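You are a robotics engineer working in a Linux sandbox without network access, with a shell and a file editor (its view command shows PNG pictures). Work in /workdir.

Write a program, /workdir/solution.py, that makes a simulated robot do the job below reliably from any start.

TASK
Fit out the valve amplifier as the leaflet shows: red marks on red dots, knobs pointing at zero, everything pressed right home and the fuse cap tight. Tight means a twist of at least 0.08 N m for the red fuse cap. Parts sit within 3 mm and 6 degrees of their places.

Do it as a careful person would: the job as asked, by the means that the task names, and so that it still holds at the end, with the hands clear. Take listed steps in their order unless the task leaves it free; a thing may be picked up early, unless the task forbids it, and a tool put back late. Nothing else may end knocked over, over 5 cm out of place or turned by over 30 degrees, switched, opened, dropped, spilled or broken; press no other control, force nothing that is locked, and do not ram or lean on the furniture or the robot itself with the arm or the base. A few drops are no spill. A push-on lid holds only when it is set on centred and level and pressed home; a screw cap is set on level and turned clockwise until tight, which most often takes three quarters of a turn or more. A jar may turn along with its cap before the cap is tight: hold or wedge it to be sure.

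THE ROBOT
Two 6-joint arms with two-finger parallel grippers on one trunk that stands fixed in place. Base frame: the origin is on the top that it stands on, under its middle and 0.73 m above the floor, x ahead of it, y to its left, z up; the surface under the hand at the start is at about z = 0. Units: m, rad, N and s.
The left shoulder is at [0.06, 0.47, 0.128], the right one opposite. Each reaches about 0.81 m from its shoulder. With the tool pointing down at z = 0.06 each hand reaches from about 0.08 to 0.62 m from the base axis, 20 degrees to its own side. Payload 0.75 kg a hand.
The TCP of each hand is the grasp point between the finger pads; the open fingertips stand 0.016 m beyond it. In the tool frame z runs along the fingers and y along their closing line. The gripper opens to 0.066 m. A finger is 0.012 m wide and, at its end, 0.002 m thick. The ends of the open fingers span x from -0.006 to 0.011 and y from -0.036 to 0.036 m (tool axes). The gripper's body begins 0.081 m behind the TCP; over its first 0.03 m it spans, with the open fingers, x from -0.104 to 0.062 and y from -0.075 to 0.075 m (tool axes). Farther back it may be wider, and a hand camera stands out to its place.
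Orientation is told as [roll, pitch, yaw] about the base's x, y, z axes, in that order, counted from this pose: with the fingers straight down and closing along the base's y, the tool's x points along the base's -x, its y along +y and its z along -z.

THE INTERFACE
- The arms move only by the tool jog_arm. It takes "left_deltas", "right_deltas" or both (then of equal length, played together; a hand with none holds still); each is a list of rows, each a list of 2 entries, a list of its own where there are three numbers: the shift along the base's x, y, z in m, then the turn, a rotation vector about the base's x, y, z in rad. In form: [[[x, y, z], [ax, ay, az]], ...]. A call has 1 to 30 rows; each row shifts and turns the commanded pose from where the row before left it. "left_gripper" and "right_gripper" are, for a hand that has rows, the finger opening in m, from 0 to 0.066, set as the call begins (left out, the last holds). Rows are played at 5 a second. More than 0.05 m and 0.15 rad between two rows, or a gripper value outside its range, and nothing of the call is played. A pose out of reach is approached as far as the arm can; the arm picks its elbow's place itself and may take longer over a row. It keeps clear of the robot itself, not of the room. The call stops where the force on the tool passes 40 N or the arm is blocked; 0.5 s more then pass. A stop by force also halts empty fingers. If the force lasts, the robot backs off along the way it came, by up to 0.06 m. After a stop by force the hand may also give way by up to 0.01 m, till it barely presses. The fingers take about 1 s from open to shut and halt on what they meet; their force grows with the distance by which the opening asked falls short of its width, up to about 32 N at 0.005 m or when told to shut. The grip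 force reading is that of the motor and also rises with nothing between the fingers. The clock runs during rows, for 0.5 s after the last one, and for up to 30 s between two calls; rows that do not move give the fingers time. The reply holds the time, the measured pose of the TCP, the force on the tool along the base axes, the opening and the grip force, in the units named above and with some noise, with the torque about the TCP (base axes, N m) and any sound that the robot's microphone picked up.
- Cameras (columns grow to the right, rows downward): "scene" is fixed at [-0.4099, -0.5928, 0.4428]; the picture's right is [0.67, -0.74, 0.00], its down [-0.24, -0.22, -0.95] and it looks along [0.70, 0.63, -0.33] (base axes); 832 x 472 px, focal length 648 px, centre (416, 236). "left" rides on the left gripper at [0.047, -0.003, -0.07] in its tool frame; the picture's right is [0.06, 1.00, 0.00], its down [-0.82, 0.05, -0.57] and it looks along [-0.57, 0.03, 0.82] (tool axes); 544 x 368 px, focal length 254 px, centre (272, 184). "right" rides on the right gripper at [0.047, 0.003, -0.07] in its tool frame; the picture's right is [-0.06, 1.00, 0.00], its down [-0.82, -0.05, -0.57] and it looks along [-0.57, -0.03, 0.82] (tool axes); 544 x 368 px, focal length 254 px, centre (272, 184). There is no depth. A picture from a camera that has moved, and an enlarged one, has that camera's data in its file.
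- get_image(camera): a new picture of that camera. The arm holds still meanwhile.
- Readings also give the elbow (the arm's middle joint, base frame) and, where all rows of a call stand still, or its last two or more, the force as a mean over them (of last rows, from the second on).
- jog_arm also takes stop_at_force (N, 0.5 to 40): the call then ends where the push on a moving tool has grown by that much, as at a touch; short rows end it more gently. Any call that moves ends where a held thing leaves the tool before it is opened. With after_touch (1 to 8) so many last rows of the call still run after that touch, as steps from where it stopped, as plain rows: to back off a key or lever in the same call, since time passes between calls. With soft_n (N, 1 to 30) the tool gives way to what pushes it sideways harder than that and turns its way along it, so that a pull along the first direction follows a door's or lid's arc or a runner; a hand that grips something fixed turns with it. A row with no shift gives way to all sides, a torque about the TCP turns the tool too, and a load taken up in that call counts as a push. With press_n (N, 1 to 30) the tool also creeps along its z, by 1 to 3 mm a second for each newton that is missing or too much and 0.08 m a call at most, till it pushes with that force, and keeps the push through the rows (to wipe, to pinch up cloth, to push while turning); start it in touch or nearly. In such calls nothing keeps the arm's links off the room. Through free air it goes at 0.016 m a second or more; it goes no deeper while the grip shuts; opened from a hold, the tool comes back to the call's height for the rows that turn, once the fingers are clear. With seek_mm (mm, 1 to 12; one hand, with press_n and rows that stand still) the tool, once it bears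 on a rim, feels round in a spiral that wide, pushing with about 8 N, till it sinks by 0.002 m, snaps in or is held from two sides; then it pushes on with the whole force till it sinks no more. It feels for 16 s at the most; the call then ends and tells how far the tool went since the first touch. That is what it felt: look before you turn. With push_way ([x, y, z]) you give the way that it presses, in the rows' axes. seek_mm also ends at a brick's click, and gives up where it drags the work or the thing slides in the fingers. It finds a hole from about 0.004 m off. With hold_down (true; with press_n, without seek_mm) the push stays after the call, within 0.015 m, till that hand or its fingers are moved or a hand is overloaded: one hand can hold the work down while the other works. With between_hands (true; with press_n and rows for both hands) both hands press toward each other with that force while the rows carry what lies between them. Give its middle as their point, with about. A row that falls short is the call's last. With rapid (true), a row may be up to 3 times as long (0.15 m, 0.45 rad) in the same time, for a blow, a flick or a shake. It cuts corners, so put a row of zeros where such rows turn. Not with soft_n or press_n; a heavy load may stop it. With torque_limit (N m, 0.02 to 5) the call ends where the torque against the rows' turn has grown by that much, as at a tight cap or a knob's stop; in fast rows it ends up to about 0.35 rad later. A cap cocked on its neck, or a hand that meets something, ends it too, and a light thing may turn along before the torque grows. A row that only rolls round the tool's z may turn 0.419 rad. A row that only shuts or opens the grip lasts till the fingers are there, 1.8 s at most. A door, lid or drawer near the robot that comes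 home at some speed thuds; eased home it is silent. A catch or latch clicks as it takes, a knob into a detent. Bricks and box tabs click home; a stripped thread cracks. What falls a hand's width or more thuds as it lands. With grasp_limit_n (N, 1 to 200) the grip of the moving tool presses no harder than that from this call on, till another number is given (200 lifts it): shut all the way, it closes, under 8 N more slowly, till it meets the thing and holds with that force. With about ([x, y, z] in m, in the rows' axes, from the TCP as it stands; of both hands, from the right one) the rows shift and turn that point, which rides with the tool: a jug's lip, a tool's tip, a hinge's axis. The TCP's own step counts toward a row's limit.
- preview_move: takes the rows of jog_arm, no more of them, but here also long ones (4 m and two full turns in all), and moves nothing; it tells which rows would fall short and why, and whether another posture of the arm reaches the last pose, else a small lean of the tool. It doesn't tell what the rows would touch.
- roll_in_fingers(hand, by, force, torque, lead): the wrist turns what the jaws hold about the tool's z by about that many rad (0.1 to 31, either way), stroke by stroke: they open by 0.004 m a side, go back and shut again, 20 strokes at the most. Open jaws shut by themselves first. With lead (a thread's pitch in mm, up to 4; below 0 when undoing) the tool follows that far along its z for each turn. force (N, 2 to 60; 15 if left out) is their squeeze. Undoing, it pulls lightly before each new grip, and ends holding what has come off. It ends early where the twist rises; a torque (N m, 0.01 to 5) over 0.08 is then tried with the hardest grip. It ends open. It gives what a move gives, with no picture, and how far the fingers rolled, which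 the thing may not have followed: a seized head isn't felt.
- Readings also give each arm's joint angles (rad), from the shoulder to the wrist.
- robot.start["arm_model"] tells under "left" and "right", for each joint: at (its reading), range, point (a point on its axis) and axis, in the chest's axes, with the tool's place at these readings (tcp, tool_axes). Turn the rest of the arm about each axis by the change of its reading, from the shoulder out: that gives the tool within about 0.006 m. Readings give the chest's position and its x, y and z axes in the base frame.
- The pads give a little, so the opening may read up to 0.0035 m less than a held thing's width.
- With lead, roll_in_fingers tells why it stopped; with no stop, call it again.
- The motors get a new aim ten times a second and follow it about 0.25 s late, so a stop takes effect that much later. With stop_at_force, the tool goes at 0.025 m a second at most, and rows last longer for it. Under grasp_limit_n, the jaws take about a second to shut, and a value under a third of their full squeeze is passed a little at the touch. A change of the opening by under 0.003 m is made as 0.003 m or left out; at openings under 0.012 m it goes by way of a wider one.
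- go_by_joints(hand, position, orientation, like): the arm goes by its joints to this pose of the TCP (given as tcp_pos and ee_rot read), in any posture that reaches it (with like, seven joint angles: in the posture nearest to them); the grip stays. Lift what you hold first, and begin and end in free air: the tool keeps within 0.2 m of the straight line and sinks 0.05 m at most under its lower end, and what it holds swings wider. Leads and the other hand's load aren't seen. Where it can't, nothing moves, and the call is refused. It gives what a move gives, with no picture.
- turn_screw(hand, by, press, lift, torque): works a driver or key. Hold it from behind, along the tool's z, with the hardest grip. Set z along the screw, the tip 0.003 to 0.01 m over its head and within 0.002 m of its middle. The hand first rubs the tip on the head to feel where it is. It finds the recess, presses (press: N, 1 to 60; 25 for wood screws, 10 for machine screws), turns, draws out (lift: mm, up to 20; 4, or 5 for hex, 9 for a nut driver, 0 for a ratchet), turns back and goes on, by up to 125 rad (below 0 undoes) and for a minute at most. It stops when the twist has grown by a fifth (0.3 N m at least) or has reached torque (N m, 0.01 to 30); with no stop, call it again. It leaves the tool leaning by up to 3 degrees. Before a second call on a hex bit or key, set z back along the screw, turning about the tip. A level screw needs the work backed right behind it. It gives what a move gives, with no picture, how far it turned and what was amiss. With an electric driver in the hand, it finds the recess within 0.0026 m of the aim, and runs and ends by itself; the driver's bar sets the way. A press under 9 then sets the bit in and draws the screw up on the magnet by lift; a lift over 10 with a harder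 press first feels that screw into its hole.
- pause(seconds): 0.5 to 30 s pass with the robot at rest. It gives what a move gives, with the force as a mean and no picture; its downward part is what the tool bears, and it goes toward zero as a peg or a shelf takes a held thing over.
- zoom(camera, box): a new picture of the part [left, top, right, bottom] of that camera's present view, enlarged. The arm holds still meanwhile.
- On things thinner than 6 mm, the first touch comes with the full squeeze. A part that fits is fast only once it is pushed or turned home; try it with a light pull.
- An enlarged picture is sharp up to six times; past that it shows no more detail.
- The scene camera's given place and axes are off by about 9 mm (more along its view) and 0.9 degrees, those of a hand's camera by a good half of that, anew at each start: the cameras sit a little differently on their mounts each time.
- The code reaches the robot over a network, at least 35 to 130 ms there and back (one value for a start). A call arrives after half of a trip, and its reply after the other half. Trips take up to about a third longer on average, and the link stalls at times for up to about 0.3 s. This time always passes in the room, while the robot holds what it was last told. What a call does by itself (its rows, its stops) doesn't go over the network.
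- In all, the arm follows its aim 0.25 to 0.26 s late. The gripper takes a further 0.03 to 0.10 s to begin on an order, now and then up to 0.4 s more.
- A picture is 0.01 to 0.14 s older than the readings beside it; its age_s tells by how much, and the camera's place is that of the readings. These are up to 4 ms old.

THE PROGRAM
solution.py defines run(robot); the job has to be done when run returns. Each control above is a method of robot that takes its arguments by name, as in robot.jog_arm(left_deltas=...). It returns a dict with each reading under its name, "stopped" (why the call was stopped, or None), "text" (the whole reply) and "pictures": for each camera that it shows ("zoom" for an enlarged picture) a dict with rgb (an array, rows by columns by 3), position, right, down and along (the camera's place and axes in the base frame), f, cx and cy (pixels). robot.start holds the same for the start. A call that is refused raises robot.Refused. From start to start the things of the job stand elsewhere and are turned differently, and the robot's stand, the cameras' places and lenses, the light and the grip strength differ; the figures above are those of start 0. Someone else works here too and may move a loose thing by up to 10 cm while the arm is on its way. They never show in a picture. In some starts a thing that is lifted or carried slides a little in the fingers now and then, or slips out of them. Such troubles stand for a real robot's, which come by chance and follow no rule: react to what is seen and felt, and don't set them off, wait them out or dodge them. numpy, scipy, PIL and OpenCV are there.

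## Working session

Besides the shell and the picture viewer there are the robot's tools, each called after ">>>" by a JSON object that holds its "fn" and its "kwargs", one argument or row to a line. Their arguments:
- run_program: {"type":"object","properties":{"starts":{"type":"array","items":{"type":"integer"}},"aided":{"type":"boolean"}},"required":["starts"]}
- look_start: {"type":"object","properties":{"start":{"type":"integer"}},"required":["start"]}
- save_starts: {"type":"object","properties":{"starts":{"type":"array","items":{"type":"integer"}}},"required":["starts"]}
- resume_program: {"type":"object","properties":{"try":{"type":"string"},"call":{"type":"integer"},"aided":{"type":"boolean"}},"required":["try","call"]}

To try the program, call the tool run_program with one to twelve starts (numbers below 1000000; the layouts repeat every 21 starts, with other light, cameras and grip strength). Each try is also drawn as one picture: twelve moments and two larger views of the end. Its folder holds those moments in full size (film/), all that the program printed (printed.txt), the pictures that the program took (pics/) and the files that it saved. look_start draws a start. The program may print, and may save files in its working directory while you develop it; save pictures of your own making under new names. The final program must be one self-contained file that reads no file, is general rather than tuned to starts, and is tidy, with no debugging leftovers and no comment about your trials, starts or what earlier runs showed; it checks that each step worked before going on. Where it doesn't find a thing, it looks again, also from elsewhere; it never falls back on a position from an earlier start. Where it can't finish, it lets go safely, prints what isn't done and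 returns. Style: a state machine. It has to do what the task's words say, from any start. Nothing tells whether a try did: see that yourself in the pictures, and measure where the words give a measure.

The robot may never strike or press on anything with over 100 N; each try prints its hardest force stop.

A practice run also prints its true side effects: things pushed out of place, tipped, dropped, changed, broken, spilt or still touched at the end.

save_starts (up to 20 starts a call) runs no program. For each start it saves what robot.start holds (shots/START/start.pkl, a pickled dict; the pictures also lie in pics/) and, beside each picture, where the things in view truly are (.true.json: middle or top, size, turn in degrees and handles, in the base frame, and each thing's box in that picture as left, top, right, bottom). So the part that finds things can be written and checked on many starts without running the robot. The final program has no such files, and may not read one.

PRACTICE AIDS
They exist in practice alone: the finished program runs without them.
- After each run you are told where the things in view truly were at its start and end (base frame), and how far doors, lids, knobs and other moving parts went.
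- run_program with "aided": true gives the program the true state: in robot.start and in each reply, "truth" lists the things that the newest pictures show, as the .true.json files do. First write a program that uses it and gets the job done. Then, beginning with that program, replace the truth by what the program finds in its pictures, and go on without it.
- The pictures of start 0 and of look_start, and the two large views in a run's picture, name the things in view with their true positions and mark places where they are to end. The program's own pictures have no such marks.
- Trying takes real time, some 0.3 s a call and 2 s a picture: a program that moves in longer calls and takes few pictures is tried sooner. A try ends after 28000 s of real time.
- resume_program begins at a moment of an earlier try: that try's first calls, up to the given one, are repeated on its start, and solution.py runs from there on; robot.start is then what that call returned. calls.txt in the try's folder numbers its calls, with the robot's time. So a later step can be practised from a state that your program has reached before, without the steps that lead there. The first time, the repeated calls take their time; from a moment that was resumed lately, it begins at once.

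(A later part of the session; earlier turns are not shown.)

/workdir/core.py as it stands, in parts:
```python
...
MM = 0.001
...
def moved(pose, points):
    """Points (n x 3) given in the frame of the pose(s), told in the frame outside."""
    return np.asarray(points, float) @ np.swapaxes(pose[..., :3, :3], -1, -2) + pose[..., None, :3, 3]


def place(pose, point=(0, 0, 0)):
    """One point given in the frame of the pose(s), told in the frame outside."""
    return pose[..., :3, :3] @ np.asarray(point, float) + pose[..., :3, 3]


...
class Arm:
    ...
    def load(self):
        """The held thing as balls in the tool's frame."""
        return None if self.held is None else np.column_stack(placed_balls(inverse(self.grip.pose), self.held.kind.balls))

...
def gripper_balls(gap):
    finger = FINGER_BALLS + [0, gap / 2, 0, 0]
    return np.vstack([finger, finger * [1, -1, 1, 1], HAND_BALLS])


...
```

```bash
cd /workdir && grep -n "" runs/027_start36/log.txt | grep -n -i "capacitor\|force\|SETBACK\|grip" | cut -c1-220 | sed -n 1,40p; cat > /tmp/a.py <<'E'
import pickle,sys,numpy as np
c=pickle.load(open('/workdir/runs/027_start36/calls.pkl','rb'))
print(type(c),len(c),type(c[0]))
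for i in range(417,426):
    x=c[i]
    name,k,r=x[:3] if not isinstance(x,dict) else (x['name'],x['k'],x['r'])
    print(i,name,{a:(len(b) if isinstance(b,list) else b) for a,b in k.items()},{a:r[a] for a in ('left_tcp_pos','left_ee_rot','left_wrist_force','left_moment','left_opening','stopped','left_elbow') if a in r})
E
python3 /tmp/a.py | cut -c1-420
```

```text
10:10:   identify ['capacitor'] [[0.65, 0.1, 0.1, 0.08]]
15:15:[111|191] survey 1 12 leaflet 7; guard 9; valve block 5; fuse block 8; capacitor 3; fuse cap 8; large knob 6; small knob 5; small valve 2; small valve 3; large valve 5; fuse 9 clutter 7
23:23:[119|222] grip left cost 4.74 h40 w28 tilt 52 eye [ 82. -34.  48.]
53:53:[162|287] grip left cost 0.61 h40 w28 tilt 15 eye [45. 46. 95.]
90:90:[220|354] grip left cost 4.65 h40 w28 tilt 60 eye [ 83. -33.  36.]
115:115:[249|395] grip left cost 1.22 h40 w28 tilt 15 eye [-64.  -8.  95.]
155:155:[308|462] grip left cost 5.15 h54 w39 tilt 45 eye [ 86. -15.  74.]
182:182:[346|519] grip left cost 1.12 h54 w39 tilt 23 eye [-70.  12. 100.]
214:214:[400|587] == CHOOSE capacitor cpu 73
215:215:[400|587] == LOCATE capacitor cpu 73
217:217:[408|599] locate [81] capacitor 0.65 d [ 0.3  2.2 -0.6  1.1  0.2  0. ] 
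218:218:[408|599] mark [82] capacitor 0.59 d [ 0.   0.3  0.   0.1 -0.1 91.8]  mark 0.40 26
219:219:[411|604] mark [83] capacitor 0.45 d [-1.6 -0.5 -0.3 -0.1  0.3 88.7]  mark 0.39 30
220:220:[414|610] mark [84] capacitor 0.52 d [-0.3  1.5 -0.6  0.3  0.4 90.1]  mark 0.00 0
221:221:[417|611] mark [85] capacitor 0.50 d [-0.3  1.6 -0.6  0.6  0.5 89.1]  mark 0.00 0
222:222:[417|611] == TAKE capacitor cpu 74
223:223:[417|611] grip left cost 9.72 h46 w34 tilt 38 eye [-2. 84. 77.]
224:224:[420|618] last look [86] capacitor 0.69 d [-2.5  1.2 -0.6  1.3  0.  -0. ] 
225:225:[423|624] !! stopped in row 6 (left hand): the force on the tool passed its limit at 57 N (the readings are from after the stop); the commanded pose is now the measured one 
226:226:[423|624] SETBACK TAKE Setback the left arm was held up: stopped in row 6 (left hand): the force on the tool passed its limit at 57 N (the readings are from after the stop); the commanded pose is now the measured
227:227:[423|624] == RECOVER capacitor cpu 75
228:228:[424|626] == FIND_CHASSIS capacitor cpu 75
230:230:[430|639] == CHOOSE capacitor cpu 75
231:231:[430|639] == LOCATE capacitor cpu 75
233:233:[438|650] locate [88] capacitor 0.62 d [ 2.3 -1.4  0.5 -1.4 -0.1  0. ] 
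234:234:[438|650] mark [89] capacitor 0.58 d [ 0.   0.4 -0.   0.1 -0.1 91.2]  mark 0.31 26
235:235:[441|656] mark [90] capacitor 0.53 d [-1.  -0.  -0.3  0.2  0.5 87. ]  mark 0.48 29
236:236:[441|656] == TAKE capacitor cpu 76
237:237:[441|656] grip left cost 9.77 h46 w34 tilt 38 eye [84.  7. 77.]
238:238:[445|665] last look [91] capacitor 0.70 d [ 1.6  1.  -0.3 -0.5 -1.7 -0. ] 
239:239:[448|670] !! stopped in row 6 (left hand): the force on the tool passed its limit at 57 N (the readings are from after the stop); the commanded pose is now the measured one 
240:240:[448|670] SETBACK TAKE Setback the left arm was held up: stopped in row 6 (left hand): the force on the tool passed its limit at 57 N (the readings are from after the stop); the commanded pose is now the measured
241:241:[448|670] == RECOVER capacitor cpu 77
242:242:[449|672] == FIND_CHASSIS capacitor cpu 77
244:244:[455|685] == CHOOSE capacitor cpu 77
245:245:[455|685] == LOCATE capacitor cpu 77
247:247:[463|697] locate [93] capacitor 0.60 d [ -1.8  -2.5   1.   -1.4   1.4 -86.9] 
248:248:[463|697] mark [94] capacitor 0.52 d [ -0.1   0.1   0.   -0.1   0.2 100.2]  mark 0.30 26
249:249:[466|703] mark [95] capacitor 0.48 d [-2.2  0.3 -0.4  0.5  0.3 89.6]  mark 0.42 30
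250:250:[470|712] mark [96] capacitor 0.55 d [-1.2  1.7 -0.6  0.8  0.2 90.5]  mark 0.00 0
<class 'list'> 584 <class 'tuple'>
417 preview_move {'left_deltas': 26} {'stopped': None}
418 jog_arm {'left_deltas': 26, 'left_gripper': 0.066} {'left_tcp_pos': [0.3606, 0.3811, 0.0523], 'left_ee_rot': [-0.018, 0.902, 3.013], 'left_wrist_force': [2.8, -2.0, -0.5], 'left_moment': [0.03, -0.05, 0.0], 'left_opening': 0.066, 'stopped': None, 'left_elbow': [0.067, 0.4659, 0.434]}
419 zoom {'camera': 'left', 'box': 4} {'stopped': None}
420 jog_arm {'left_deltas': 4, 'left_gripper': 0.0506} {'left_tcp_pos': [0.3593, 0.3812, 0.0523], 'left_ee_rot': [-0.014, 0.902, 3.014], 'left_wrist_force': [3.0, -0.5, -2.7], 'left_moment': [0.0, 0.0, -0.06], 'left_opening': 0.051, 'stopped': None, 'left_elbow': [0.066, 0.467, 0.4341]}
421 jog_arm {'left_deltas': 6} {'left_tcp_pos': [0.3853, 0.3785, 0.0369], 'left_ee_rot': [-0.026, 0.927, 2.981], 'left_wrist_force': [-1.7, 0.2, 3.1], 'left_moment': [0.05, 0.12, 0.01], 'left_opening': 0.051, 'stopped': None, 'left_elbow': [0.1109, 0.4481, 0.4289]}
422 jog_arm {'left_deltas': 6} {'left_tcp_pos': [0.3985, 0.3769, 0.0252], 'left_ee_rot': [-0.021, 0.923, 2.976], 'left_wrist_force': [-1.0, -0.1, 6.5], 'left_moment': [0.16, 1.32, -0.08], 'left_opening': 0.051, 'stopped': 'stopped in row 6 (left hand): the force on the tool passed its limit at 57 N (the readings are from after the stop); the commanded pose is now the measured one', 'left_elbow': [0.1352, 0.441, 0.423
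423 jog_arm {'left_deltas': 9} {'left_tcp_pos': [0.3506, 0.3838, 0.0599], 'left_ee_rot': [-0.023, 0.922, 2.977], 'left_wrist_force': [4.0, -1.0, -3.3], 'left_moment': [-0.03, -0.09, 0.01], 'left_opening': 0.051, 'stopped': None, 'left_elbow': [0.0469, 0.4759, 0.434]}
424 preview_move {'left_deltas': 26} {'stopped': None}
425 jog_arm {'left_deltas': 26} {'left_tcp_pos': [0.2604, 0.4393, 0.3089], 'left_ee_rot': [0.005, -0.187, -0.155], 'left_wrist_force': [0.5, -0.8, -1.8], 'left_moment': [0.04, -0.08, -0.06], 'left_opening': 0.051, 'stopped': None, 'left_elbow': [-0.057, 0.4891, 0.41]}
```

```bash
cd /workdir && cat src/40_space.py src/70_cell.py
```

```text
# ------------------------------------------------------------------------------------------------
# Free space. The robot is a set of balls, everything else a set of boxes and cylinders.
# ------------------------------------------------------------------------------------------------

# Balls as x, y, z and radius in the tool's frame; a finger's y counts from its pad.
FINGER_BALLS = MM * np.array([
    [-1.5, 1, 14, 2.5], [6.5, 1, 14, 2.5], [-2, 2.5, 6, 4], [7, 2.5, 6, 4], [-5, 5.5, -5, 6], [9, 5.5, -5, 6],
    [-9, 9.5, -18, 9], [12, 9.5, -18, 9], [-13, 13, -33, 12], [15, 13, -33, 12],
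    [-16, 17, -50, 14], [18, 17, -50, 14], [0, 20, -64, 16]])
HAND_BALLS = MM * np.array(
    [[x, y, -99, 22] for x in (-7, 9) for y in (-58, -30, 0, 30, 58)]
    + [[51, 0, -73, 12], [35, 0, -80, 12], [-45, 0, -115, 24], [-82, -14, -123, 30], [-82, 14, -123, 30],
       [0, 0, -135, 36], [0, 0, -170, 42], [0, 0, -205, 50]])
FOREARM_BALLS = MM * np.array([[0, 0, z, 38] for z in (0, 50, 100, 150, 200, 250)])


@dataclass
class Solid:
    """A box about the middle of its pose or, if round, a cylinder along its z."""
    pose: np.ndarray
    half: tuple
    round: bool = False

    def distance(self, points):
        local = np.abs((points - place(self.pose)) @ self.pose[:3, :3])
        if self.round:
            excess = np.stack([np.hypot(local[..., 0], local[..., 1]) - self.half[0],
                               local[..., 2] - self.half[2]], -1)
        else:
            excess = local - self.half
        return length(np.maximum(excess, 0)) + np.minimum(excess.max(-1), 0)

    def at(self, pose):
        return Solid(pose @ self.pose, self.half, self.round)

    @property
    def corners(self):
        x, y, z = self.half
        return moved(self.pose, lathe([(-z, x), (z, x)], sides=12) if self.round else brick((-x, x), (-y, y), (-z, z)))

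    def balls(self):
        """Small balls that stand for the solid when it is carried."""
        points = np.stack(grid(*(np.linspace(-half, half, int(half / 0.02) + 2) for half in self.half)), -1)
        if self.round:
            points[:, :2] *= self.half[0] / np.maximum(length(points[:, :2]), self.half[0])[:, None]
        return np.column_stack([moved(self.pose, points), np.full(len(points), 3 * MM)])


def box(low, high):
    low, high = np.array(low, float), np.array(high, float)
    return Solid(shift((low + high) / 2), tuple((high - low) / 2))


def cylinder(radius, bottom, top, x=0.0, y=0.0):
    return Solid(shift([x, y, (bottom + top) / 2]), (radius, radius, (top - bottom) / 2), True)


def rod(start, end, radius):
    way = np.subtract(end, start)
    pose = shift(start) @ turn("z", np.arctan2(way[1], way[0])) @ turn("y", np.arctan2(length(way[:2]), way[2]))
    return cylinder(radius, 0, length(way)).at(pose)


TABLE = box([-2, -2, -1], [2, 2, 0])
ROBOT_BODY = [cylinder(0.055, 0, 0.09), rod([0, 0, 0.05], [-0.22, 0, 0.75], 0.035),
              *(cylinder(radius, 0, top, *shoulder_of(side)[:2]) for side in SIDES.values()
                for radius, top in ((0.113, 0.095), (0.06, 0.2)))]
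WORK_LIMITS = [box([0.70, -2, 0], [2, 2, 2]), box([-2, 0.62, 0], [2, 2, 2])]


def gripper_balls(gap):
    finger = FINGER_BALLS + [0, gap / 2, 0, 0]
    return np.vstack([finger, finger * [1, -1, 1, 1], HAND_BALLS])


def placed_balls(poses, balls):
    return moved(poses, balls[:, :3]), balls[:, 3]


def clearance(centres, radii, solids):
    """The least distance between balls (... x n x 3) and solids."""
    least = np.full(centres.shape[:-2], np.inf)
    flat = centres.reshape(-1, *centres.shape[-2:])
    if not len(flat):
        return least
    low, high = flat.min(0), flat.max(0)
    middles, reach = (low + high) / 2, length(high - low) / 2 + radii + 0.05
    for solid in solids:
        near = solid.distance(middles) < reach
        if near.any():
            least = np.minimum(least, (solid.distance(centres[..., near, :]) - radii[near]).min(-1))
    return np.minimum(least, 0.05)


def arm_clearance(arm, joints, solids, gap, load=None):
    """The least distance of an arm, and of the balls of its load, from the solids."""
    frames = link_poses(arm.side, joints)
    balls = gripper_balls(gap) if load is None else np.vstack([gripper_balls(gap), load])
    groups = [placed_balls(frames[6], balls), placed_balls(frames[2], FOREARM_BALLS)]
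    centres, radii = zip(*groups)
    return clearance(np.concatenate(centres, -2), np.concatenate(radii), solids)


def arm_solids(arm, joints):
    """An arm as an obstacle for the other one."""
    frames = link_poses(arm.side, joints)
    hand = [box([-0.03, -0.08, -0.125], [0.035, 0.08, -0.07]), box([-0.11, -0.04, -0.155], [0, 0.04, -0.095]),
            box([0.02, -0.015, -0.09], [0.065, 0.015, -0.06]), cylinder(0.05, -0.24, -0.11),
            box([-0.025, -arm.gap / 2 - 0.032, -0.07], [0.027, arm.gap / 2 + 0.032, -0.02]),
            box([-0.014, -arm.gap / 2 - 0.016, -0.02], [0.017, arm.gap / 2 + 0.016, 0.016])]
    return ([solid.at(frames[6]) for solid in hand]
            + [rod(place(frames[1]), place(frames[2]), 0.07), rod(place(frames[2]), place(frames[3]), 0.045)])


def sampled(path, step=0.03):
    legs = [np.linspace(a, b, int(np.abs(b - a).max() / step) + 2) for a, b in zip(path, path[1:])]
    return np.vstack(legs)


def travel(first, last):
    """A measure of the time between two postures."""
    return length((last - first) * [1.5, 1.5, 1.2, 0.7, 0.8, 0.6])


def drawn_in(joints, share):
    """The posture with the wrist drawn up and toward the shoulder, the hand leaning as before."""
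    change = share * (np.array([-0.45, 1.5]) - joints[1:3])
    return joints + [0, change[0], change[1], 0, -change.sum() * np.cos(joints[3]), 0]


def explore(arm, start, goal, free, random):
    """A free joint path found by growing a tree from each end, or None."""
    trees = [[start]], [[goal]]
    for attempt in range(400):
        own, other = trees[attempt % 2], trees[1 - attempt % 2]
        scatter = random.normal(size=6) * [0.3, 0.2, 0.25, 0.6, 0.4, 0.8] * random.uniform(0.1, 1.2) ** 2
        aim = arm.within_range(drawn_in(own[random.integers(len(own))][-1], random.uniform(0, 0.8) ** 2) + scatter)
        branch, meeting = (min(tree, key=lambda twig: travel(twig[-1], aim)) for tree in (own, other))
        if free([branch[-1], aim]):
            own.append([*branch, aim])
            if free([aim, meeting[-1]]):
                path = (own[-1] + meeting[::-1])[::-1 if attempt % 2 else 1]
                for index in range(len(path) - 2, 0, -1):
                    if free([path[index - 1], path[index + 1]]):
                        del path[index]
    return None


def routes(arm, goal, solids, gap, load, random):
    """Yields free joint paths from where the arm is to the goal, each with the pace that suits it."""
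    start = arm.joints
    ends = arm_clearance(arm, np.array([start, goal]), solids, gap, load) - 1.5 * MM

    def free(path):
        joints = sampled(path)
        needed = np.minimum(ends[0] + 2 * margin * travel(start, joints), ends[1] + 2 * margin * travel(goal, joints))
        return all(np.all(arm_clearance(arm, joints[::step], solids, gap, load) >= np.minimum(needed[::step], margin))
                   for step in (6, 1))

    options = [[]] + [[drawn_in((start + goal) / 2, share)] for share in (0.3, 0.6, 1.0)]
    options += [[drawn_in(start, a), drawn_in(goal, b)] for a in (0.2, 0.5, 1.0) for b in (0.2, 0.5, 1.0)]
    paths = sorted((np.array([start, *arm.within_range(np.reshape(option, (-1, 6))), goal]) for option in options),
                   key=lambda path: travel(path[:-1], path[1:]).sum())
    for margin, pace in ((0.02, 1.0), (0.009, 0.4)):
        yield from ((path[1:], pace) for path in itertools.islice(filter(free, paths), 2))
        path = explore(arm, start, goal, free, random)
        if path is not None:
            yield path[1:], 0.6 * pace
# ------------------------------------------------------------------------------------------------
# The work cell: both arms and what is known about the things round them
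# ------------------------------------------------------------------------------------------------

UNSURVEYED = [box([-0.1, -0.7, 0], [0.8, 0.7, 0.15]), box([0.52, -0.25, 0], [0.8, 0.36, 0.27])]


class Cell:
    """With unrest above zero, choices stray from the cheapest, so that a new try differs from the last."""

    def __init__(self, robot):
        self.link = Link(robot)
        self.arms = [Arm(self.link, name) for name in SIDES]
        self.chassis = None
        self.things, self.refuted = [], []
        self.clutter = UNSURVEYED
        self.random = np.random.default_rng(0)
        self.unrest = 0.0

    def varied(self, costs):
        return costs + self.unrest * self.random.random(np.shape(costs))

    def other(self, arm):
        return self.arms[1 - self.arms.index(arm)]

    def nearest(self, point):
        return min(self.arms, key=lambda arm: length(point - shoulder_of(arm.side)))

    @property
    def holder(self):
        return next((arm for arm in self.arms if arm.held), None)

    @property
    def fitted(self):
        return [thing for thing in self.things if thing.home is not None]

    def loose(self, kind):
        return [thing for thing in self.things if thing.kind is kind and thing.home is None]

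    def refute(self, thing):
        """Forgets a thing that is not where it was; returns the setback that this is."""
        self.things.remove(thing)
        self.refuted.append(thing)
        return Missing(thing.kind)

    def set_chassis(self, pose):
        self.chassis = flattened(pose)
        for thing in self.fitted:
            thing.pose = self.chassis @ thing.home

    # Free space

    def furniture(self, but=None):
        """The solids that stand on the table."""
        held = [arm.held for arm in self.arms]
        solids = [solid for thing in self.things if thing is not but and thing not in held for solid in thing.solids]
        if self.chassis is not None:
            solids += [solid.at(self.chassis) for solid in CHASSIS_SOLIDS]
        return [*solids, *ROBOT_BODY, *WORK_LIMITS, *self.clutter]

    def solids(self, arm):
        other = self.other(arm)
        carried = other.carried().solids if other.held else []
        return [TABLE, *self.furniture(), *arm_solids(other, other.joints), *carried]

    def room(self, arm):
        """How far the arm and its load are from everything else."""
        return arm_clearance(arm, arm.joints[None], self.solids(arm), arm.gap, arm.load)[0]

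    def free_gap(self, arm, thing, tools, least, most):
        """The widest gap of the fingers that keeps them clear of all but the thing at the tool poses."""
        room = partial(arm_clearance, arm, arm.reach(tools), self.furniture(thing))
        needed = np.minimum(room(least) - 0.5 * MM, 4 * MM)
        return next((gap for gap in np.arange(min(most, WIDE_OPEN), least, -3.5 * MM) if all(room(gap) > needed)), least)

    def go(self, arm, goal, gap=None, more=()):
        """Takes the arm through free space to the goal joints."""
        width = arm.gap if gap is None else max(gap, arm.gap)
        for path, pace in routes(arm, goal, [*self.solids(arm), *more], width, arm.load, self.random):
            if arm.can_follow(path):
                return arm.follow(path, min(pace, 0.7 if arm.held else 1.0), gap)
        arm.refused.append(goal)
        raise NoWay(f"no free way for the {arm.name} arm")

    def go_to_best(self, arm, postures, costs, more=(), margin=0.025):
        """Goes to the cheapest free posture that there is a way to; returns its index."""
        order = np.argsort(self.varied(costs))
        gap = None if arm.held else WIDE_OPEN
        solids = [*self.solids(arm), *more]
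        free = (index for batch in np.array_split(order, len(order) // 60 + 1)
                for index in batch[arm_clearance(arm, postures[batch], solids, gap or arm.gap, arm.load) > margin])
        for index in itertools.islice((index for index in free if arm.leeway(postures[index]) > 0), 5):
            try:
                self.go(arm, postures[index], gap)
                return index
            except NoWay:
                continue
        raise NoWay(f"no free posture for the {arm.name} arm")

    def park(self, arm):
        rest = np.array([0.15 * -arm.side, -0.6, 1.85, 0, 1.7, 0]) + arm.offsets
        if np.abs(arm.joints - rest)[:3].max() > 0.1:
            self.go(arm, rest)

    # Looking round

    def sees(self, arm, joints, points, but=None, more=()):
        """For each posture, which of the points show in the picture with nothing in front of them."""
        eyes, which = np.unique(place(tool_pose(arm.side, joints) @ arm.mount).round(3), axis=0, return_inverse=True)
        steps = np.geomspace(0.008, 0.2, 18)[:, None]
        rays = points[:, None] + unit(eyes[:, None] - points)[:, :, None] * steps
        clear = clearance(rays, np.zeros(len(steps)), [*self.furniture(but), *more]) > 0
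        return clear[which.ravel()] & in_sight(arm, joints, points)

    def find_chassis(self, arm, doubt):
        """Looks where the chassis was, then over the middle of the table, till it shows."""
        places = [(0.34, 0.0), (0.42, 0.05), (0.25, 0.0), (0.34, 0.15), (0.34, -0.15)]
        for x, y in places if self.chassis is None else [self.chassis[:2, 3], *places]:
            joints, _, tilt, _ = vantages(arm, [x, y, PLATE], [0.36], DEG * np.array([10, 20, 30]))
            area = plane(x + np.linspace(-0.15, 0.15, 5), y + np.linspace(-0.2, 0.2, 5), PLATE).reshape(-1, 3)
            costs = 0.1 * travel(arm.joints, joints) + tilt - 3 * in_sight(arm, joints, area).mean(1)
            self.go_to_best(arm, joints, costs, UNSURVEYED)
            chassis, seen = search_chassis(arm.look(), doubt, self.chassis)
            if len(seen) >= 6:
                chassis, seen = search_chassis(arm.look(moved(chassis, SPOT_PLACES), 0.02), doubt, chassis)
            trace("chassis", count=len(seen), chassis=chassis, arm=arm)
            if len(seen) >= 14:
                return self.set_chassis(chassis)
        raise Setback("the chassis is nowhere to be seen")

    def sight_chassis(self, arm, wanted=9):
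        """Sightings of the chassis from postures as unlike each other as can be."""
        joints, *_ = vantages(arm, place(self.chassis, [-0.035, 0, PLATE]), [0.25, 0.31, 0.38],
                              DEG * np.array([8, 20, 32, 42]), circle(16), circle(16))
        shown = in_sight(arm, joints, moved(self.chassis, SPOT_PLACES)).mean(1)
        sightings, visited = [], [arm.joints]
        for _ in range(2 * wanted):
            novelty = np.min([length((joints - other) * [3, 2, 2, 2, 2, 0.5]) for other in visited], 0)
            costs = 0.15 * travel(arm.joints, joints) - novelty + 6 * np.maximum(0.85 - shown, 0)
            visited.append(joints[self.go_to_best(arm, joints, costs)])
            view = arm.look(moved(self.chassis, SPOT_PLACES), 0.045)
            found, seen = search_chassis(view, UNCALIBRATED)
            if len(seen) >= 20:
                sightings.append((view, inverse(found) @ view.pose))
                self.set_chassis(found)
            if len(sightings) == wanted:
                return sightings
        raise Setback(f"the {arm.name} camera saw the chassis too seldom")

    def calibrate(self):
        sightings = []
        for arm in self.arms:
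            self.park(self.other(arm))
            self.find_chassis(arm, UNCALIBRATED)
            sightings += self.sight_chassis(arm)
        errors = calibrate(self.arms, sightings, self.chassis)
        trace("calibrated", errors=errors.round(1))
        if np.percentile(errors, 75) > 2.0:
            raise Setback("the sightings of the chassis disagree")
        view, camera = sightings[-1]
        arm = view.arm
        self.set_chassis(tool_pose(arm.side, view.motors + arm.offsets) @ arm.mount @ inverse(camera))

    def overviews(self, arm):
        """Views that together cover the arm's half of the table, with all that is known left out."""
        cells = plane(np.arange(0.0, 0.58, 0.03), arm.side * np.arange(-0.06, 0.5, 0.03), 0.02).reshape(-1, 3)
        cells = cells[np.min([solid.distance(cells) for solid in ROBOT_BODY], 0) > 0]
        targets = plane([0.08, 0.2, 0.32, 0.44, 0.52], arm.side * np.array([0.05, 0.2, 0.35]), 0.0).reshape(-1, 3)
        targets[:, :2] += min(self.unrest, 0.04) * self.random.normal(size=(len(targets), 2))
        joints = np.vstack([vantages(arm, target, [0.36], DEG * np.array([5, 18, 30]), circle(6))[0] for target in targets])
        sight = place(tool_pose(arm.side, joints) @ arm.mount)[:, None] - cells
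        covers = in_sight(arm, joints, cells) & (unit(sight)[..., 2] > np.cos(42 * DEG))
        other = self.other(arm)
        known = [*ROBOT_BODY, *(solid.at(self.chassis) for solid in CHASSIS_SOLIDS), *arm_solids(other, other.joints),
                 *(solid for thing in self.fitted for solid in thing.solids)]
        need, views = np.ones(len(cells)), []
        while (need == 1).mean() > 0.02 and len(views) < 8:
            index = self.go_to_best(arm, joints, 3 * travel(arm.joints, joints) - covers @ need)
            views.append(arm.look().without([solid.corners for solid in known]))
            need[covers[index]] *= 0.15
        return views

    def survey(self):
        """Finds anew all that is loose on the table."""
        self.clutter, views = UNSURVEYED, []
        for arm in self.arms:
            self.park(self.other(arm))
            views += self.overviews(arm)
        earlier = [thing for thing in self.things if thing.home is None]
        self.things, self.clutter = take_stock(views, self.fitted, earlier, self.refuted)
        trace("survey", views=views, cell=self)
```

```bash
cd /workdir && cat > /tmp/a.py <<'E'
import pickle,sys,glob,os
sys.path[:0]=['/workdir','/workdir/exp']
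import numpy as np
from core import *
import h2
c=pickle.load(open('/workdir/runs/027_start36/calls.pkl','rb'))
class U(pickle.Unpickler):
    def find_class(s,m,n):
        if n in('Plan','Grip'): return type(n,(),{})
        return super().find_class(m,n)
j=U(open('/workdir/runs/027_start36/cp/417.pkl','rb')).load()
arm=j.cell.arms[0]; print(arm.name,np.degrees(arm.offsets).round(1))
for i,(name,k,r) in enumerate(c):
    if r.get('stopped') and 'force' in r['stopped']:
        arm.link.readings=r; t=arm.tool
        print(i,r['stopped'][:90],r['left_wrist_force'],r['left_moment']); print('  tcp',(place(t)*1000).round(),'x',t[:3,0].round(2),'y',t[:3,1].round(2),'z',t[:3,2].round(2))
        b=gripper_balls(0.05); h=moved(t,b[:,:3])[:,2]-b[:,3]; print('  lowest',(b[np.argsort(h)[:2]]*1000).round(),(np.sort(h)[:2]*1000).round(1))
        for z in (-81,-90,-95,-100,-111): print('   z',z,(moved(t,MM*np.array([[-104,0,z],[-104,20,z],[-104,-20,z]]))[:,2]*1000).round(1))
E
python3 /tmp/a.py | cut -c1-220
```

```text
left [ 1.1 -0.1 -0.4 -1.4  0.5 -0.1]
422 stopped in row 6 (left hand): the force on the tool passed its limit at 57 N (the readings [-1.0, -0.1, 6.5] [0.16, 1.32, -0.08]
  tcp [404. 385.  29.] x [ 0.59 -0.06  0.81] y [-0.11 -0.99 -0.  ] z [ 0.8  -0.08 -0.59]
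  lowest [[ -82.   14. -123.   30.]
 [ -82.  -14. -123.   30.]] [5.5 5.6]
   z -81 [-7. -7. -7.]
   z -90 [-1.7 -1.7 -1.7]
   z -95 [1.3 1.2 1.3]
   z -100 [4.2 4.2 4.2]
   z -111 [10.7 10.7 10.7]
447 stopped in row 6 (left hand): the force on the tool passed its limit at 57 N (the readings [-1.6, 0.3, 7.6] [0.16, 1.48, -0.23]
  tcp [405. 384.  29.] x [ 0.59 -0.06  0.81] y [-0.1  -0.99 -0.  ] z [ 0.8  -0.08 -0.59]
  lowest [[ -82.   14. -123.   30.]
 [ -82.  -14. -123.   30.]] [5.5 5.6]
   z -81 [-7.1 -7.1 -7. ]
   z -90 [-1.7 -1.7 -1.7]
   z -95 [1.2 1.2 1.3]
   z -100 [4.2 4.2 4.2]
   z -111 [10.7 10.7 10.7]
478 stopped in row 6 (left hand): the force on the tool passed its limit at 53 N (the readings [0.9, 0.0, 6.7] [0.13, 1.33, -0.14]
  tcp [420. 383.  29.] x [ 0.59 -0.06  0.81] y [-0.1  -0.99 -0.  ] z [ 0.8  -0.08 -0.59]
  lowest [[ -82.   14. -123.   30.]
 [ -82.  -14. -123.   30.]] [6. 6.]
   z -81 [-6.6 -6.6 -6.6]
   z -90 [-1.2 -1.2 -1.2]
   z -95 [1.7 1.7 1.7]
   z -100 [4.7 4.7 4.7]
   z -111 [11.2 11.2 11.2]
547 stopped in row 6 (left hand): the force on the tool passed its limit at 57 N (the readings [-0.2, 0.8, 7.0] [0.06, 1.51, -0.08]
  tcp [405. 384.  29.] x [ 0.59 -0.05  0.81] y [-0.1  -1.    0.01] z [ 0.8  -0.08 -0.59]
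  lowest [[ -82.  -14. -123.   30.]
 [ -82.   14. -123.   30.]] [5.3 5.6]
   z -81 [-7.1 -6.9 -7.3]
   z -90 [-1.8 -1.6 -2. ]
   z -95 [1.2 1.4 1. ]
   z -100 [4.1 4.4 3.9]
   z -111 [10.6 10.9 10.4]
577 stopped in row 6 (left hand): the force on the tool passed its limit at 57 N (the readings [-0.2, -0.7, 6.4] [0.16, 1.28, -0.14]
  tcp [406. 383.  28.] x [ 0.6  -0.06  0.8 ] y [-0.11 -0.99  0.  ] z [ 0.8  -0.09 -0.6 ]
  lowest [[ -82.  -14. -123.   30.]
 [ -82.   14. -123.   30.]] [5.5 5.6]
   z -81 [-7.2 -7.2 -7.3]
   z -90 [-1.8 -1.8 -1.9]
   z -95 [1.2 1.2 1.1]
   z -100 [4.1 4.2 4.1]
   z -111 [10.7 10.8 10.7]
```

```bash
cd /workdir && cat src/74_planning.py src/86_screwing.py
```

```text
# ------------------------------------------------------------------------------------------------
# Planning a part's way home. Where no one grip suits both ends, the part is set down on the way
# and taken again, by either hand: upright if that will do (a valve in the block, anything else on
# the table), or else lying in the open.
# ------------------------------------------------------------------------------------------------

LEG_COST, LAST_RESORT = 1.5, 30.0
# The costs that are good enough without any rest on the way, and with upright rests alone.
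GOOD_ENOUGH = 2.5, 7.5


def tool_costs(cell, arm, thing, tools, gap, rise):
    """How awkward the tool poses are, infinite where they can't be had.

    The hand has to be able to come and go along its fingers, and to lift the thing by the rise.
    """
    costs = np.full(len(tools), np.inf)
    joints = arm.solve(np.array([tools, shift(UP * rise) @ tools, tools @ shift(-UP * STAND_OFF)]), 0.03)
    fine = np.flatnonzero(np.ptp(joints, axis=0).max(-1) < 0.9)
    for some in np.array_split(fine, len(fine) // 300 + 1):
        room = arm_clearance(arm, joints[:, some], cell.furniture(thing), gap).min(0)
        over_table = arm_clearance(arm, joints[0, some], [TABLE], gap)
        leeway = arm.leeway(joints[:, some]).min(0)
        awkward = np.maximum(1 - leeway / 0.25, 0) ** 2 + np.maximum(1 - room / 0.012, 0) * 1.5
        costs[some] = np.where((room > 1.5 * MM) & (over_table > 0.5 * MM), awkward, np.inf)
    return costs


def hold_costs(cell, arm, thing, places, grips, rise=STAND_OFF, most_slant=10 * DEG):
    """How ill each grip suits the thing at each place: places by grips. The fingers should close level."""
    poses, gaps = np.array([grip.pose for grip in grips]), np.array([grip.gap for grip in grips])
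    slants = np.arcsin(np.abs(places[:, 2, :3] @ poses[:, :3, 1].T).clip(max=1))
    from_above = places[:, 2, :3] @ poses[:, :3, 2].T < 0.05
    costs = np.full(slants.shape, np.inf)
    for gap in np.unique(gaps):
        rows, columns = np.nonzero((slants < most_slant) & from_above & (gaps == gap))
        costs[rows, columns] = tool_costs(cell, arm, thing, places[rows] @ poses[columns], gap, rise)
    return costs + slants / (15 * DEG) + [grip.cost for grip in grips]


def fitting_costs(cell, arm, thing, step, grips):
    """As hold_costs, at the step's homes. It helps if the hand's own camera sees the red mark."""
    poses = np.array([grip.pose for grip in grips])
    costs = 0.5 * np.array([grip.cost for grip in grips])
    if thing.kind in PLUG_INS:
        costs += 0.25 * (1 + unit(place(poses, CAMERA_ON_TOOL)[:, :2])[:, 1])
    rise = thing.kind.depth + thing.kind.headroom
    return costs + hold_costs(cell, arm, thing, cell.chassis @ step.homes, grips, rise)


def open_places(cell, thing, pose, yaws, count):
    """The pose, taken to some of the places on the table that are well clear of all else."""
    poses = on_table(*grid(np.arange(0.11, 0.52, 0.03), np.arange(-0.33, 0.34, 0.03), yaws)) @ pose
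    free = clearance(*placed_balls(poses, thing.kind.balls), cell.furniture(thing)) > 0.022
    return poses[cell.random.permutation(np.flatnonzero(free))[:count]]


def standing_places(cell, thing):
    """Poses in which the thing can be stood upright, but for its turn."""
    if thing.kind in PLUG_INS:
        others = [other.middle for other in cell.things if other is not thing and other.kind in PLUG_INS]
        return shift(np.reshape([hole for hole in holes_for(thing.kind, cell.things)
                                 if all(length((hole - middle)[:2]) > 0.03 for middle in others)], (-1, 3)))
    yaws, count = (circle(12)[:6], 400) if thing.kind is GUARD else ([0.0], 40 * (thing.kind is not FUSE))
    return open_places(cell, thing, thing.kind.stances[0].pose, yaws, count)


def lying_places(cell, thing):
    """Poses in which the thing can be laid down, but for its turn."""
    can_lie = thing.kind in (*PLUG_INS, GUARD)
    return open_places(cell, thing, thing.kind.stances[can_lie].pose, circle(12), 300 * can_lie)


class Plan:
    """What it costs to get a part home with each grip, and from each rest.

    places: where it could be set down; a rest is such a place and a turn about the part's own axis
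    tables: hold_costs at the places; arms by places by sides by grips from one side
    direct, endings: the costs of getting home at once, and in the best way; arms by sides by grips
    remaining: the costs from the rests on; places by turns
    """

    def __init__(self, cell, thing, step):
        self.cell, self.thing, self.step = cell, thing, step
        self.grips, self.sides = grips_for(thing.kind), thing.kind.sides
        self.places, self.remaining = np.empty((0, 4, 4)), np.empty((0, self.sides))
        self.finders = [standing_places, lying_places]
        direct = self.by_sides(lambda arm: fitting_costs(cell, arm, thing, replace(step, turns=np.zeros(1)), self.grips))
        self.direct = np.min([np.roll(direct[:, 0], side, 1)
                              for side in range(0, self.sides, self.sides // len(step.turns))], 0)
        self.tables = direct[:, :0]
        self.endings = self.direct + (0 if thing.turn_known else np.inf)

    def by_sides(self, costs_for):
        costs = np.array([costs_for(arm) for arm in self.cell.arms], np.float32)
        return costs.reshape(*costs.shape[:2], self.sides, len(self.grips) // self.sides)

    def spread(self, endings, remaining):
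        """Lowers the endings and the remaining costs by what each makes of the other."""
        endings, remaining = endings.copy(), remaining.copy()
        for _ in range(3):
            for side in range(self.sides):
                onward = (self.tables + np.roll(endings, side, 1)[:, None]).min((0, 2, 3))
                remaining[:, side] = np.minimum(remaining[:, side], LEG_COST + onward)
            for side in range(self.sides):
                onward = (self.tables + remaining[:, side, None, None]).min(1, initial=np.inf)
                endings = np.minimum(endings, np.roll(onward, -side, 1))
        return endings, remaining

    def widen(self):
        """Takes the next kind of rests into the plan. The mark of a part is sure to show only when it stands."""
        places = self.finders.pop(0)(self.cell, self.thing)
        table = self.by_sides(lambda arm: hold_costs(self.cell, arm, self.thing, places, self.grips))
        self.places, self.tables = np.vstack([self.places, places]), np.hstack([self.tables, table])
        unknown = np.full((len(self.places), self.sides), LAST_RESORT, np.float32)
        self.endings, self.remaining = self.spread(self.direct, unknown)
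        if not self.thing.turn_known:
            standing = np.where(upright(self.places)[:, None], self.remaining, unknown)
            self.endings, self.remaining = self.spread(self.direct + np.inf, standing)

    def choose_grip(self):
        """The arm and the grip with which to take the part from where it rests."""
        cell, thing = self.cell, self.thing
        first = cell.varied(self.by_sides(
            lambda arm: hold_costs(cell, arm, thing, thing.pose[None], self.grips, most_slant=35 * DEG))[:, 0])
        for enough in GOOD_ENOUGH:
            if np.isfinite(first).any() and (first + self.endings).min() > enough:
                self.widen()
        costs = (first + self.endings).reshape(len(cell.arms), -1)
        if not np.isfinite(costs).any():
            raise Setback(f"no hand can take the {thing.kind.name} from where it is")
        which, index = np.unravel_index(costs.argmin(), costs.shape)
        trace("grip", cost=costs.min(), arm=cell.arms[which], grip=self.grips[index])
        return cell.arms[which], self.grips[index]

    def rest_costs(self, arm):
        """All rests, and what it costs to get the held part home by way of each."""
        rests = (self.places[:, None] @ turn("z", circle(self.sides))).reshape(-1, 4, 4)
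        return rests, hold_costs(self.cell, arm, self.thing, rests, [arm.grip])[:, 0] + self.remaining.ravel()

    def choose_home(self, arm):
        """The held part's home in the chassis frame, or None if it has to be set down first."""
        costs = fitting_costs(self.cell, arm, self.thing, self.step, [arm.grip])[:, 0]
        by_way_of_rests = self.rest_costs(arm)[1].min(initial=np.inf)
        trace("place", cost=costs.min(), index=by_way_of_rests)
        direct = self.thing.turn_known and costs.min() < by_way_of_rests + 0.5
        return self.step.homes[self.cell.varied(costs).argmin()] if direct else None

    def choose_rest(self, arm, in_the_open=False):
        """Where to set the held part down, or None if there is no place for it as it is held."""
        while True:
            rests, costs = self.rest_costs(arm)
            costs[upright(rests) & (in_the_open and self.thing.kind in PLUG_INS)] = np.inf
            if costs.min(initial=np.inf) < LAST_RESORT or not self.finders:
                return rests[self.cell.varied(costs).argmin()] if np.isfinite(costs).any() else None
            self.widen()

    def last_rest(self, arm):
        """Any place in the open on which the held part can be lowered, level or as it hangs now."""
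        rest = self.choose_rest(arm, in_the_open=True)
        if rest is None:
            pose = shift(-arm.carried().middle) @ arm.held.pose
            pose[2, 3] -= moved(pose, self.thing.kind.shape.corners)[:, 2].min()
            places = open_places(self.cell, self.thing, pose, circle(12), 300)
            rest = places[tool_costs(self.cell, arm, self.thing, places @ arm.grip.pose, arm.grip.gap, STAND_OFF).argmin()]
        return rest
# ------------------------------------------------------------------------------------------------
# Screwing the fuse cap tight: strokes of the wrist round it
# ------------------------------------------------------------------------------------------------

TIGHT_TWIST = 0.08
MOST_TURN = 8 * np.pi
CAP_GAP = 0.032
TWIST_ROW, TWIST_ROWS, SINK_PER_ROW = 0.12, 3, 0.1 * MM


def longest_stroke(cell, arm, cap):
    """The joints for a long clockwise stroke round the cap, with the fingers leaning as little as can be."""
    hold, best = CAP.holds[0], []
    for tilt in DEG * np.array([0, 6, -6, 12, -12, 18, -18, 25, -25]):
        tools = (cap.pose @ shift(UP * (hold.height + 2) * MM) @ pointing(np.arange(4 * np.pi, 0, -TWIST_ROW), tilt, 0)
                 @ shift(-UP * hold.back * MM))
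        joints = arm.solve(tools, 0.025)
        free = arm_clearance(arm, np.nan_to_num(joints), cell.furniture(cap), CAP_GAP) > MM
        joined = free[1:] & free[:-1] & (np.abs(np.diff(joints, axis=0)).max(1) < 2 * TWIST_ROW)
        best = max([best, *np.split(joints, np.flatnonzero(~joined) + 1)], key=len)
        if len(best) * TWIST_ROW > 1.8:
            break
    return best


def come_to_cap(cell, cap, height):
    """Puts the fingers round the cap, which stands that high over its home; returns the arm and its stroke."""
    arm = max(cell.arms, key=lambda arm: len(longest_stroke(cell, arm, cap)))
    cell.park(cell.other(arm))
    for looked in (False, True):
        path = longest_stroke(cell, arm, cap)
        if len(path) <= 2 * TWIST_ROWS:
            raise Setback("no hand can get at the fuse cap")
        if not looked:
            cell.go(arm, arm.reach(shift(UP * 0.04) @ tool_pose(arm.side, path[0])), CAP_GAP + 0.012)
            cap.pose = shift(-UP * height) @ last_look(cell, arm, Thing(CAP, shift(UP * height) @ cap.pose))
    arm.line(tool_pose(arm.side, path[0]), 0.15)
    return arm, path


def read_twist(arm):
    """The twist against a clockwise turn, the wrist's friction included; the mean of some readings."""
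    twists = [-arm.reading("moment") @ arm.tool[:3, 2]]
    for _ in range(2):
        arm.link.call("pause", seconds=0.5)
        twists.append(-arm.reading("moment") @ arm.tool[:3, 2])
    return np.mean(twists)


def stroke(arm, path, easy):
    """Turns the gripped cap along the joint path till it resists; returns the rows played, and whether it did.

    easy collects the twists of the free turning. A cap that holds fast pushes the hand aside.
    """
    start, leads, played, resists = place(arm.tool), arm.leads_for(path), 0, False
    aims = shift(-np.outer(np.arange(len(path)), UP * SINK_PER_ROW)) @ arm.aim_for(path, leads)
    while not resists and played + TWIST_ROWS < len(path):
        reply = arm.jog(arm.rows_through(aims[played:played + TWIST_ROWS + 1]))
        played += TWIST_ROWS
        twist, aside = read_twist(arm), length((place(arm.tool) - start)[:2])
        resists = bool(reply["stopped"]) or aside > 3 * MM or (len(easy) > 1 and twist > np.median(easy) + TIGHT_TWIST)
        trace("twist", roll=played * TWIST_ROW, twist=twist, aside=aside / MM, sunk=(start - place(arm.tool))[2] / MM, resists=resists)
        if not resists:
            easy.append(twist)
    arm.lead = leads[played]
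    arm.jog([[(UP * max(played * SINK_PER_ROW - (start - place(arm.tool))[2], 0)).tolist(), STILL_ROW[1]]])
    return played, resists


def screw_tight(cell, cap, height):
    """Screws on the cap that stands on its holder, till it resists at once under a new grip as well."""
    arm, path = come_to_cap(cell, cap, height)
    easy, resisted, total = [], False, 0
    while total * TWIST_ROW < MOST_TURN:
        arm.settle(tool_pose(arm.side, path[0]), -UP)
        arm.set_gap(0.0)
        if abs(arm.opening - CAP.holds[0].width * MM) > 4 * MM:
            raise Setback("the fuse cap is not between the fingers")
        played, resists = stroke(arm, path, easy)
        arm.set_gap(CAP_GAP)
        if resisted and resists and played <= 2 * TWIST_ROWS:
            return arm.back_off(UP)
        arm.follow(path[played::-1])
        resisted, total = resists, total + played
    raise Setback("the fuse cap does not come tight")
```

```bash
cd /workdir && ls runs/027_start36/ runs/027_start36/film | head -40; python3 - <<'E'
import cv2,glob
f=sorted(glob.glob('/workdir/runs/027_start36/film/*'))
im=cv2.imread(f[-1]); print(f[-1],im.shape)
cv2.imwrite('/workdir/v/a.png',im)
E
```

```text
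runs/027_start36/:
calls.pkl
calls.txt
cp
film
film.png
log.txt
pics
printed.txt
records.pkl
solution.py
t

runs/027_start36/film:
00_0s.png
01_44s.png
02_67s.png
03_106s.png
04_153s.png
05_238s.png
06_298s.png
07_416s.png
08_570s.png
09_751s.png
10_839s.png
11_887s.png
/workdir/runs/027_start36/film/11_887s.png (400, 640, 3)
```

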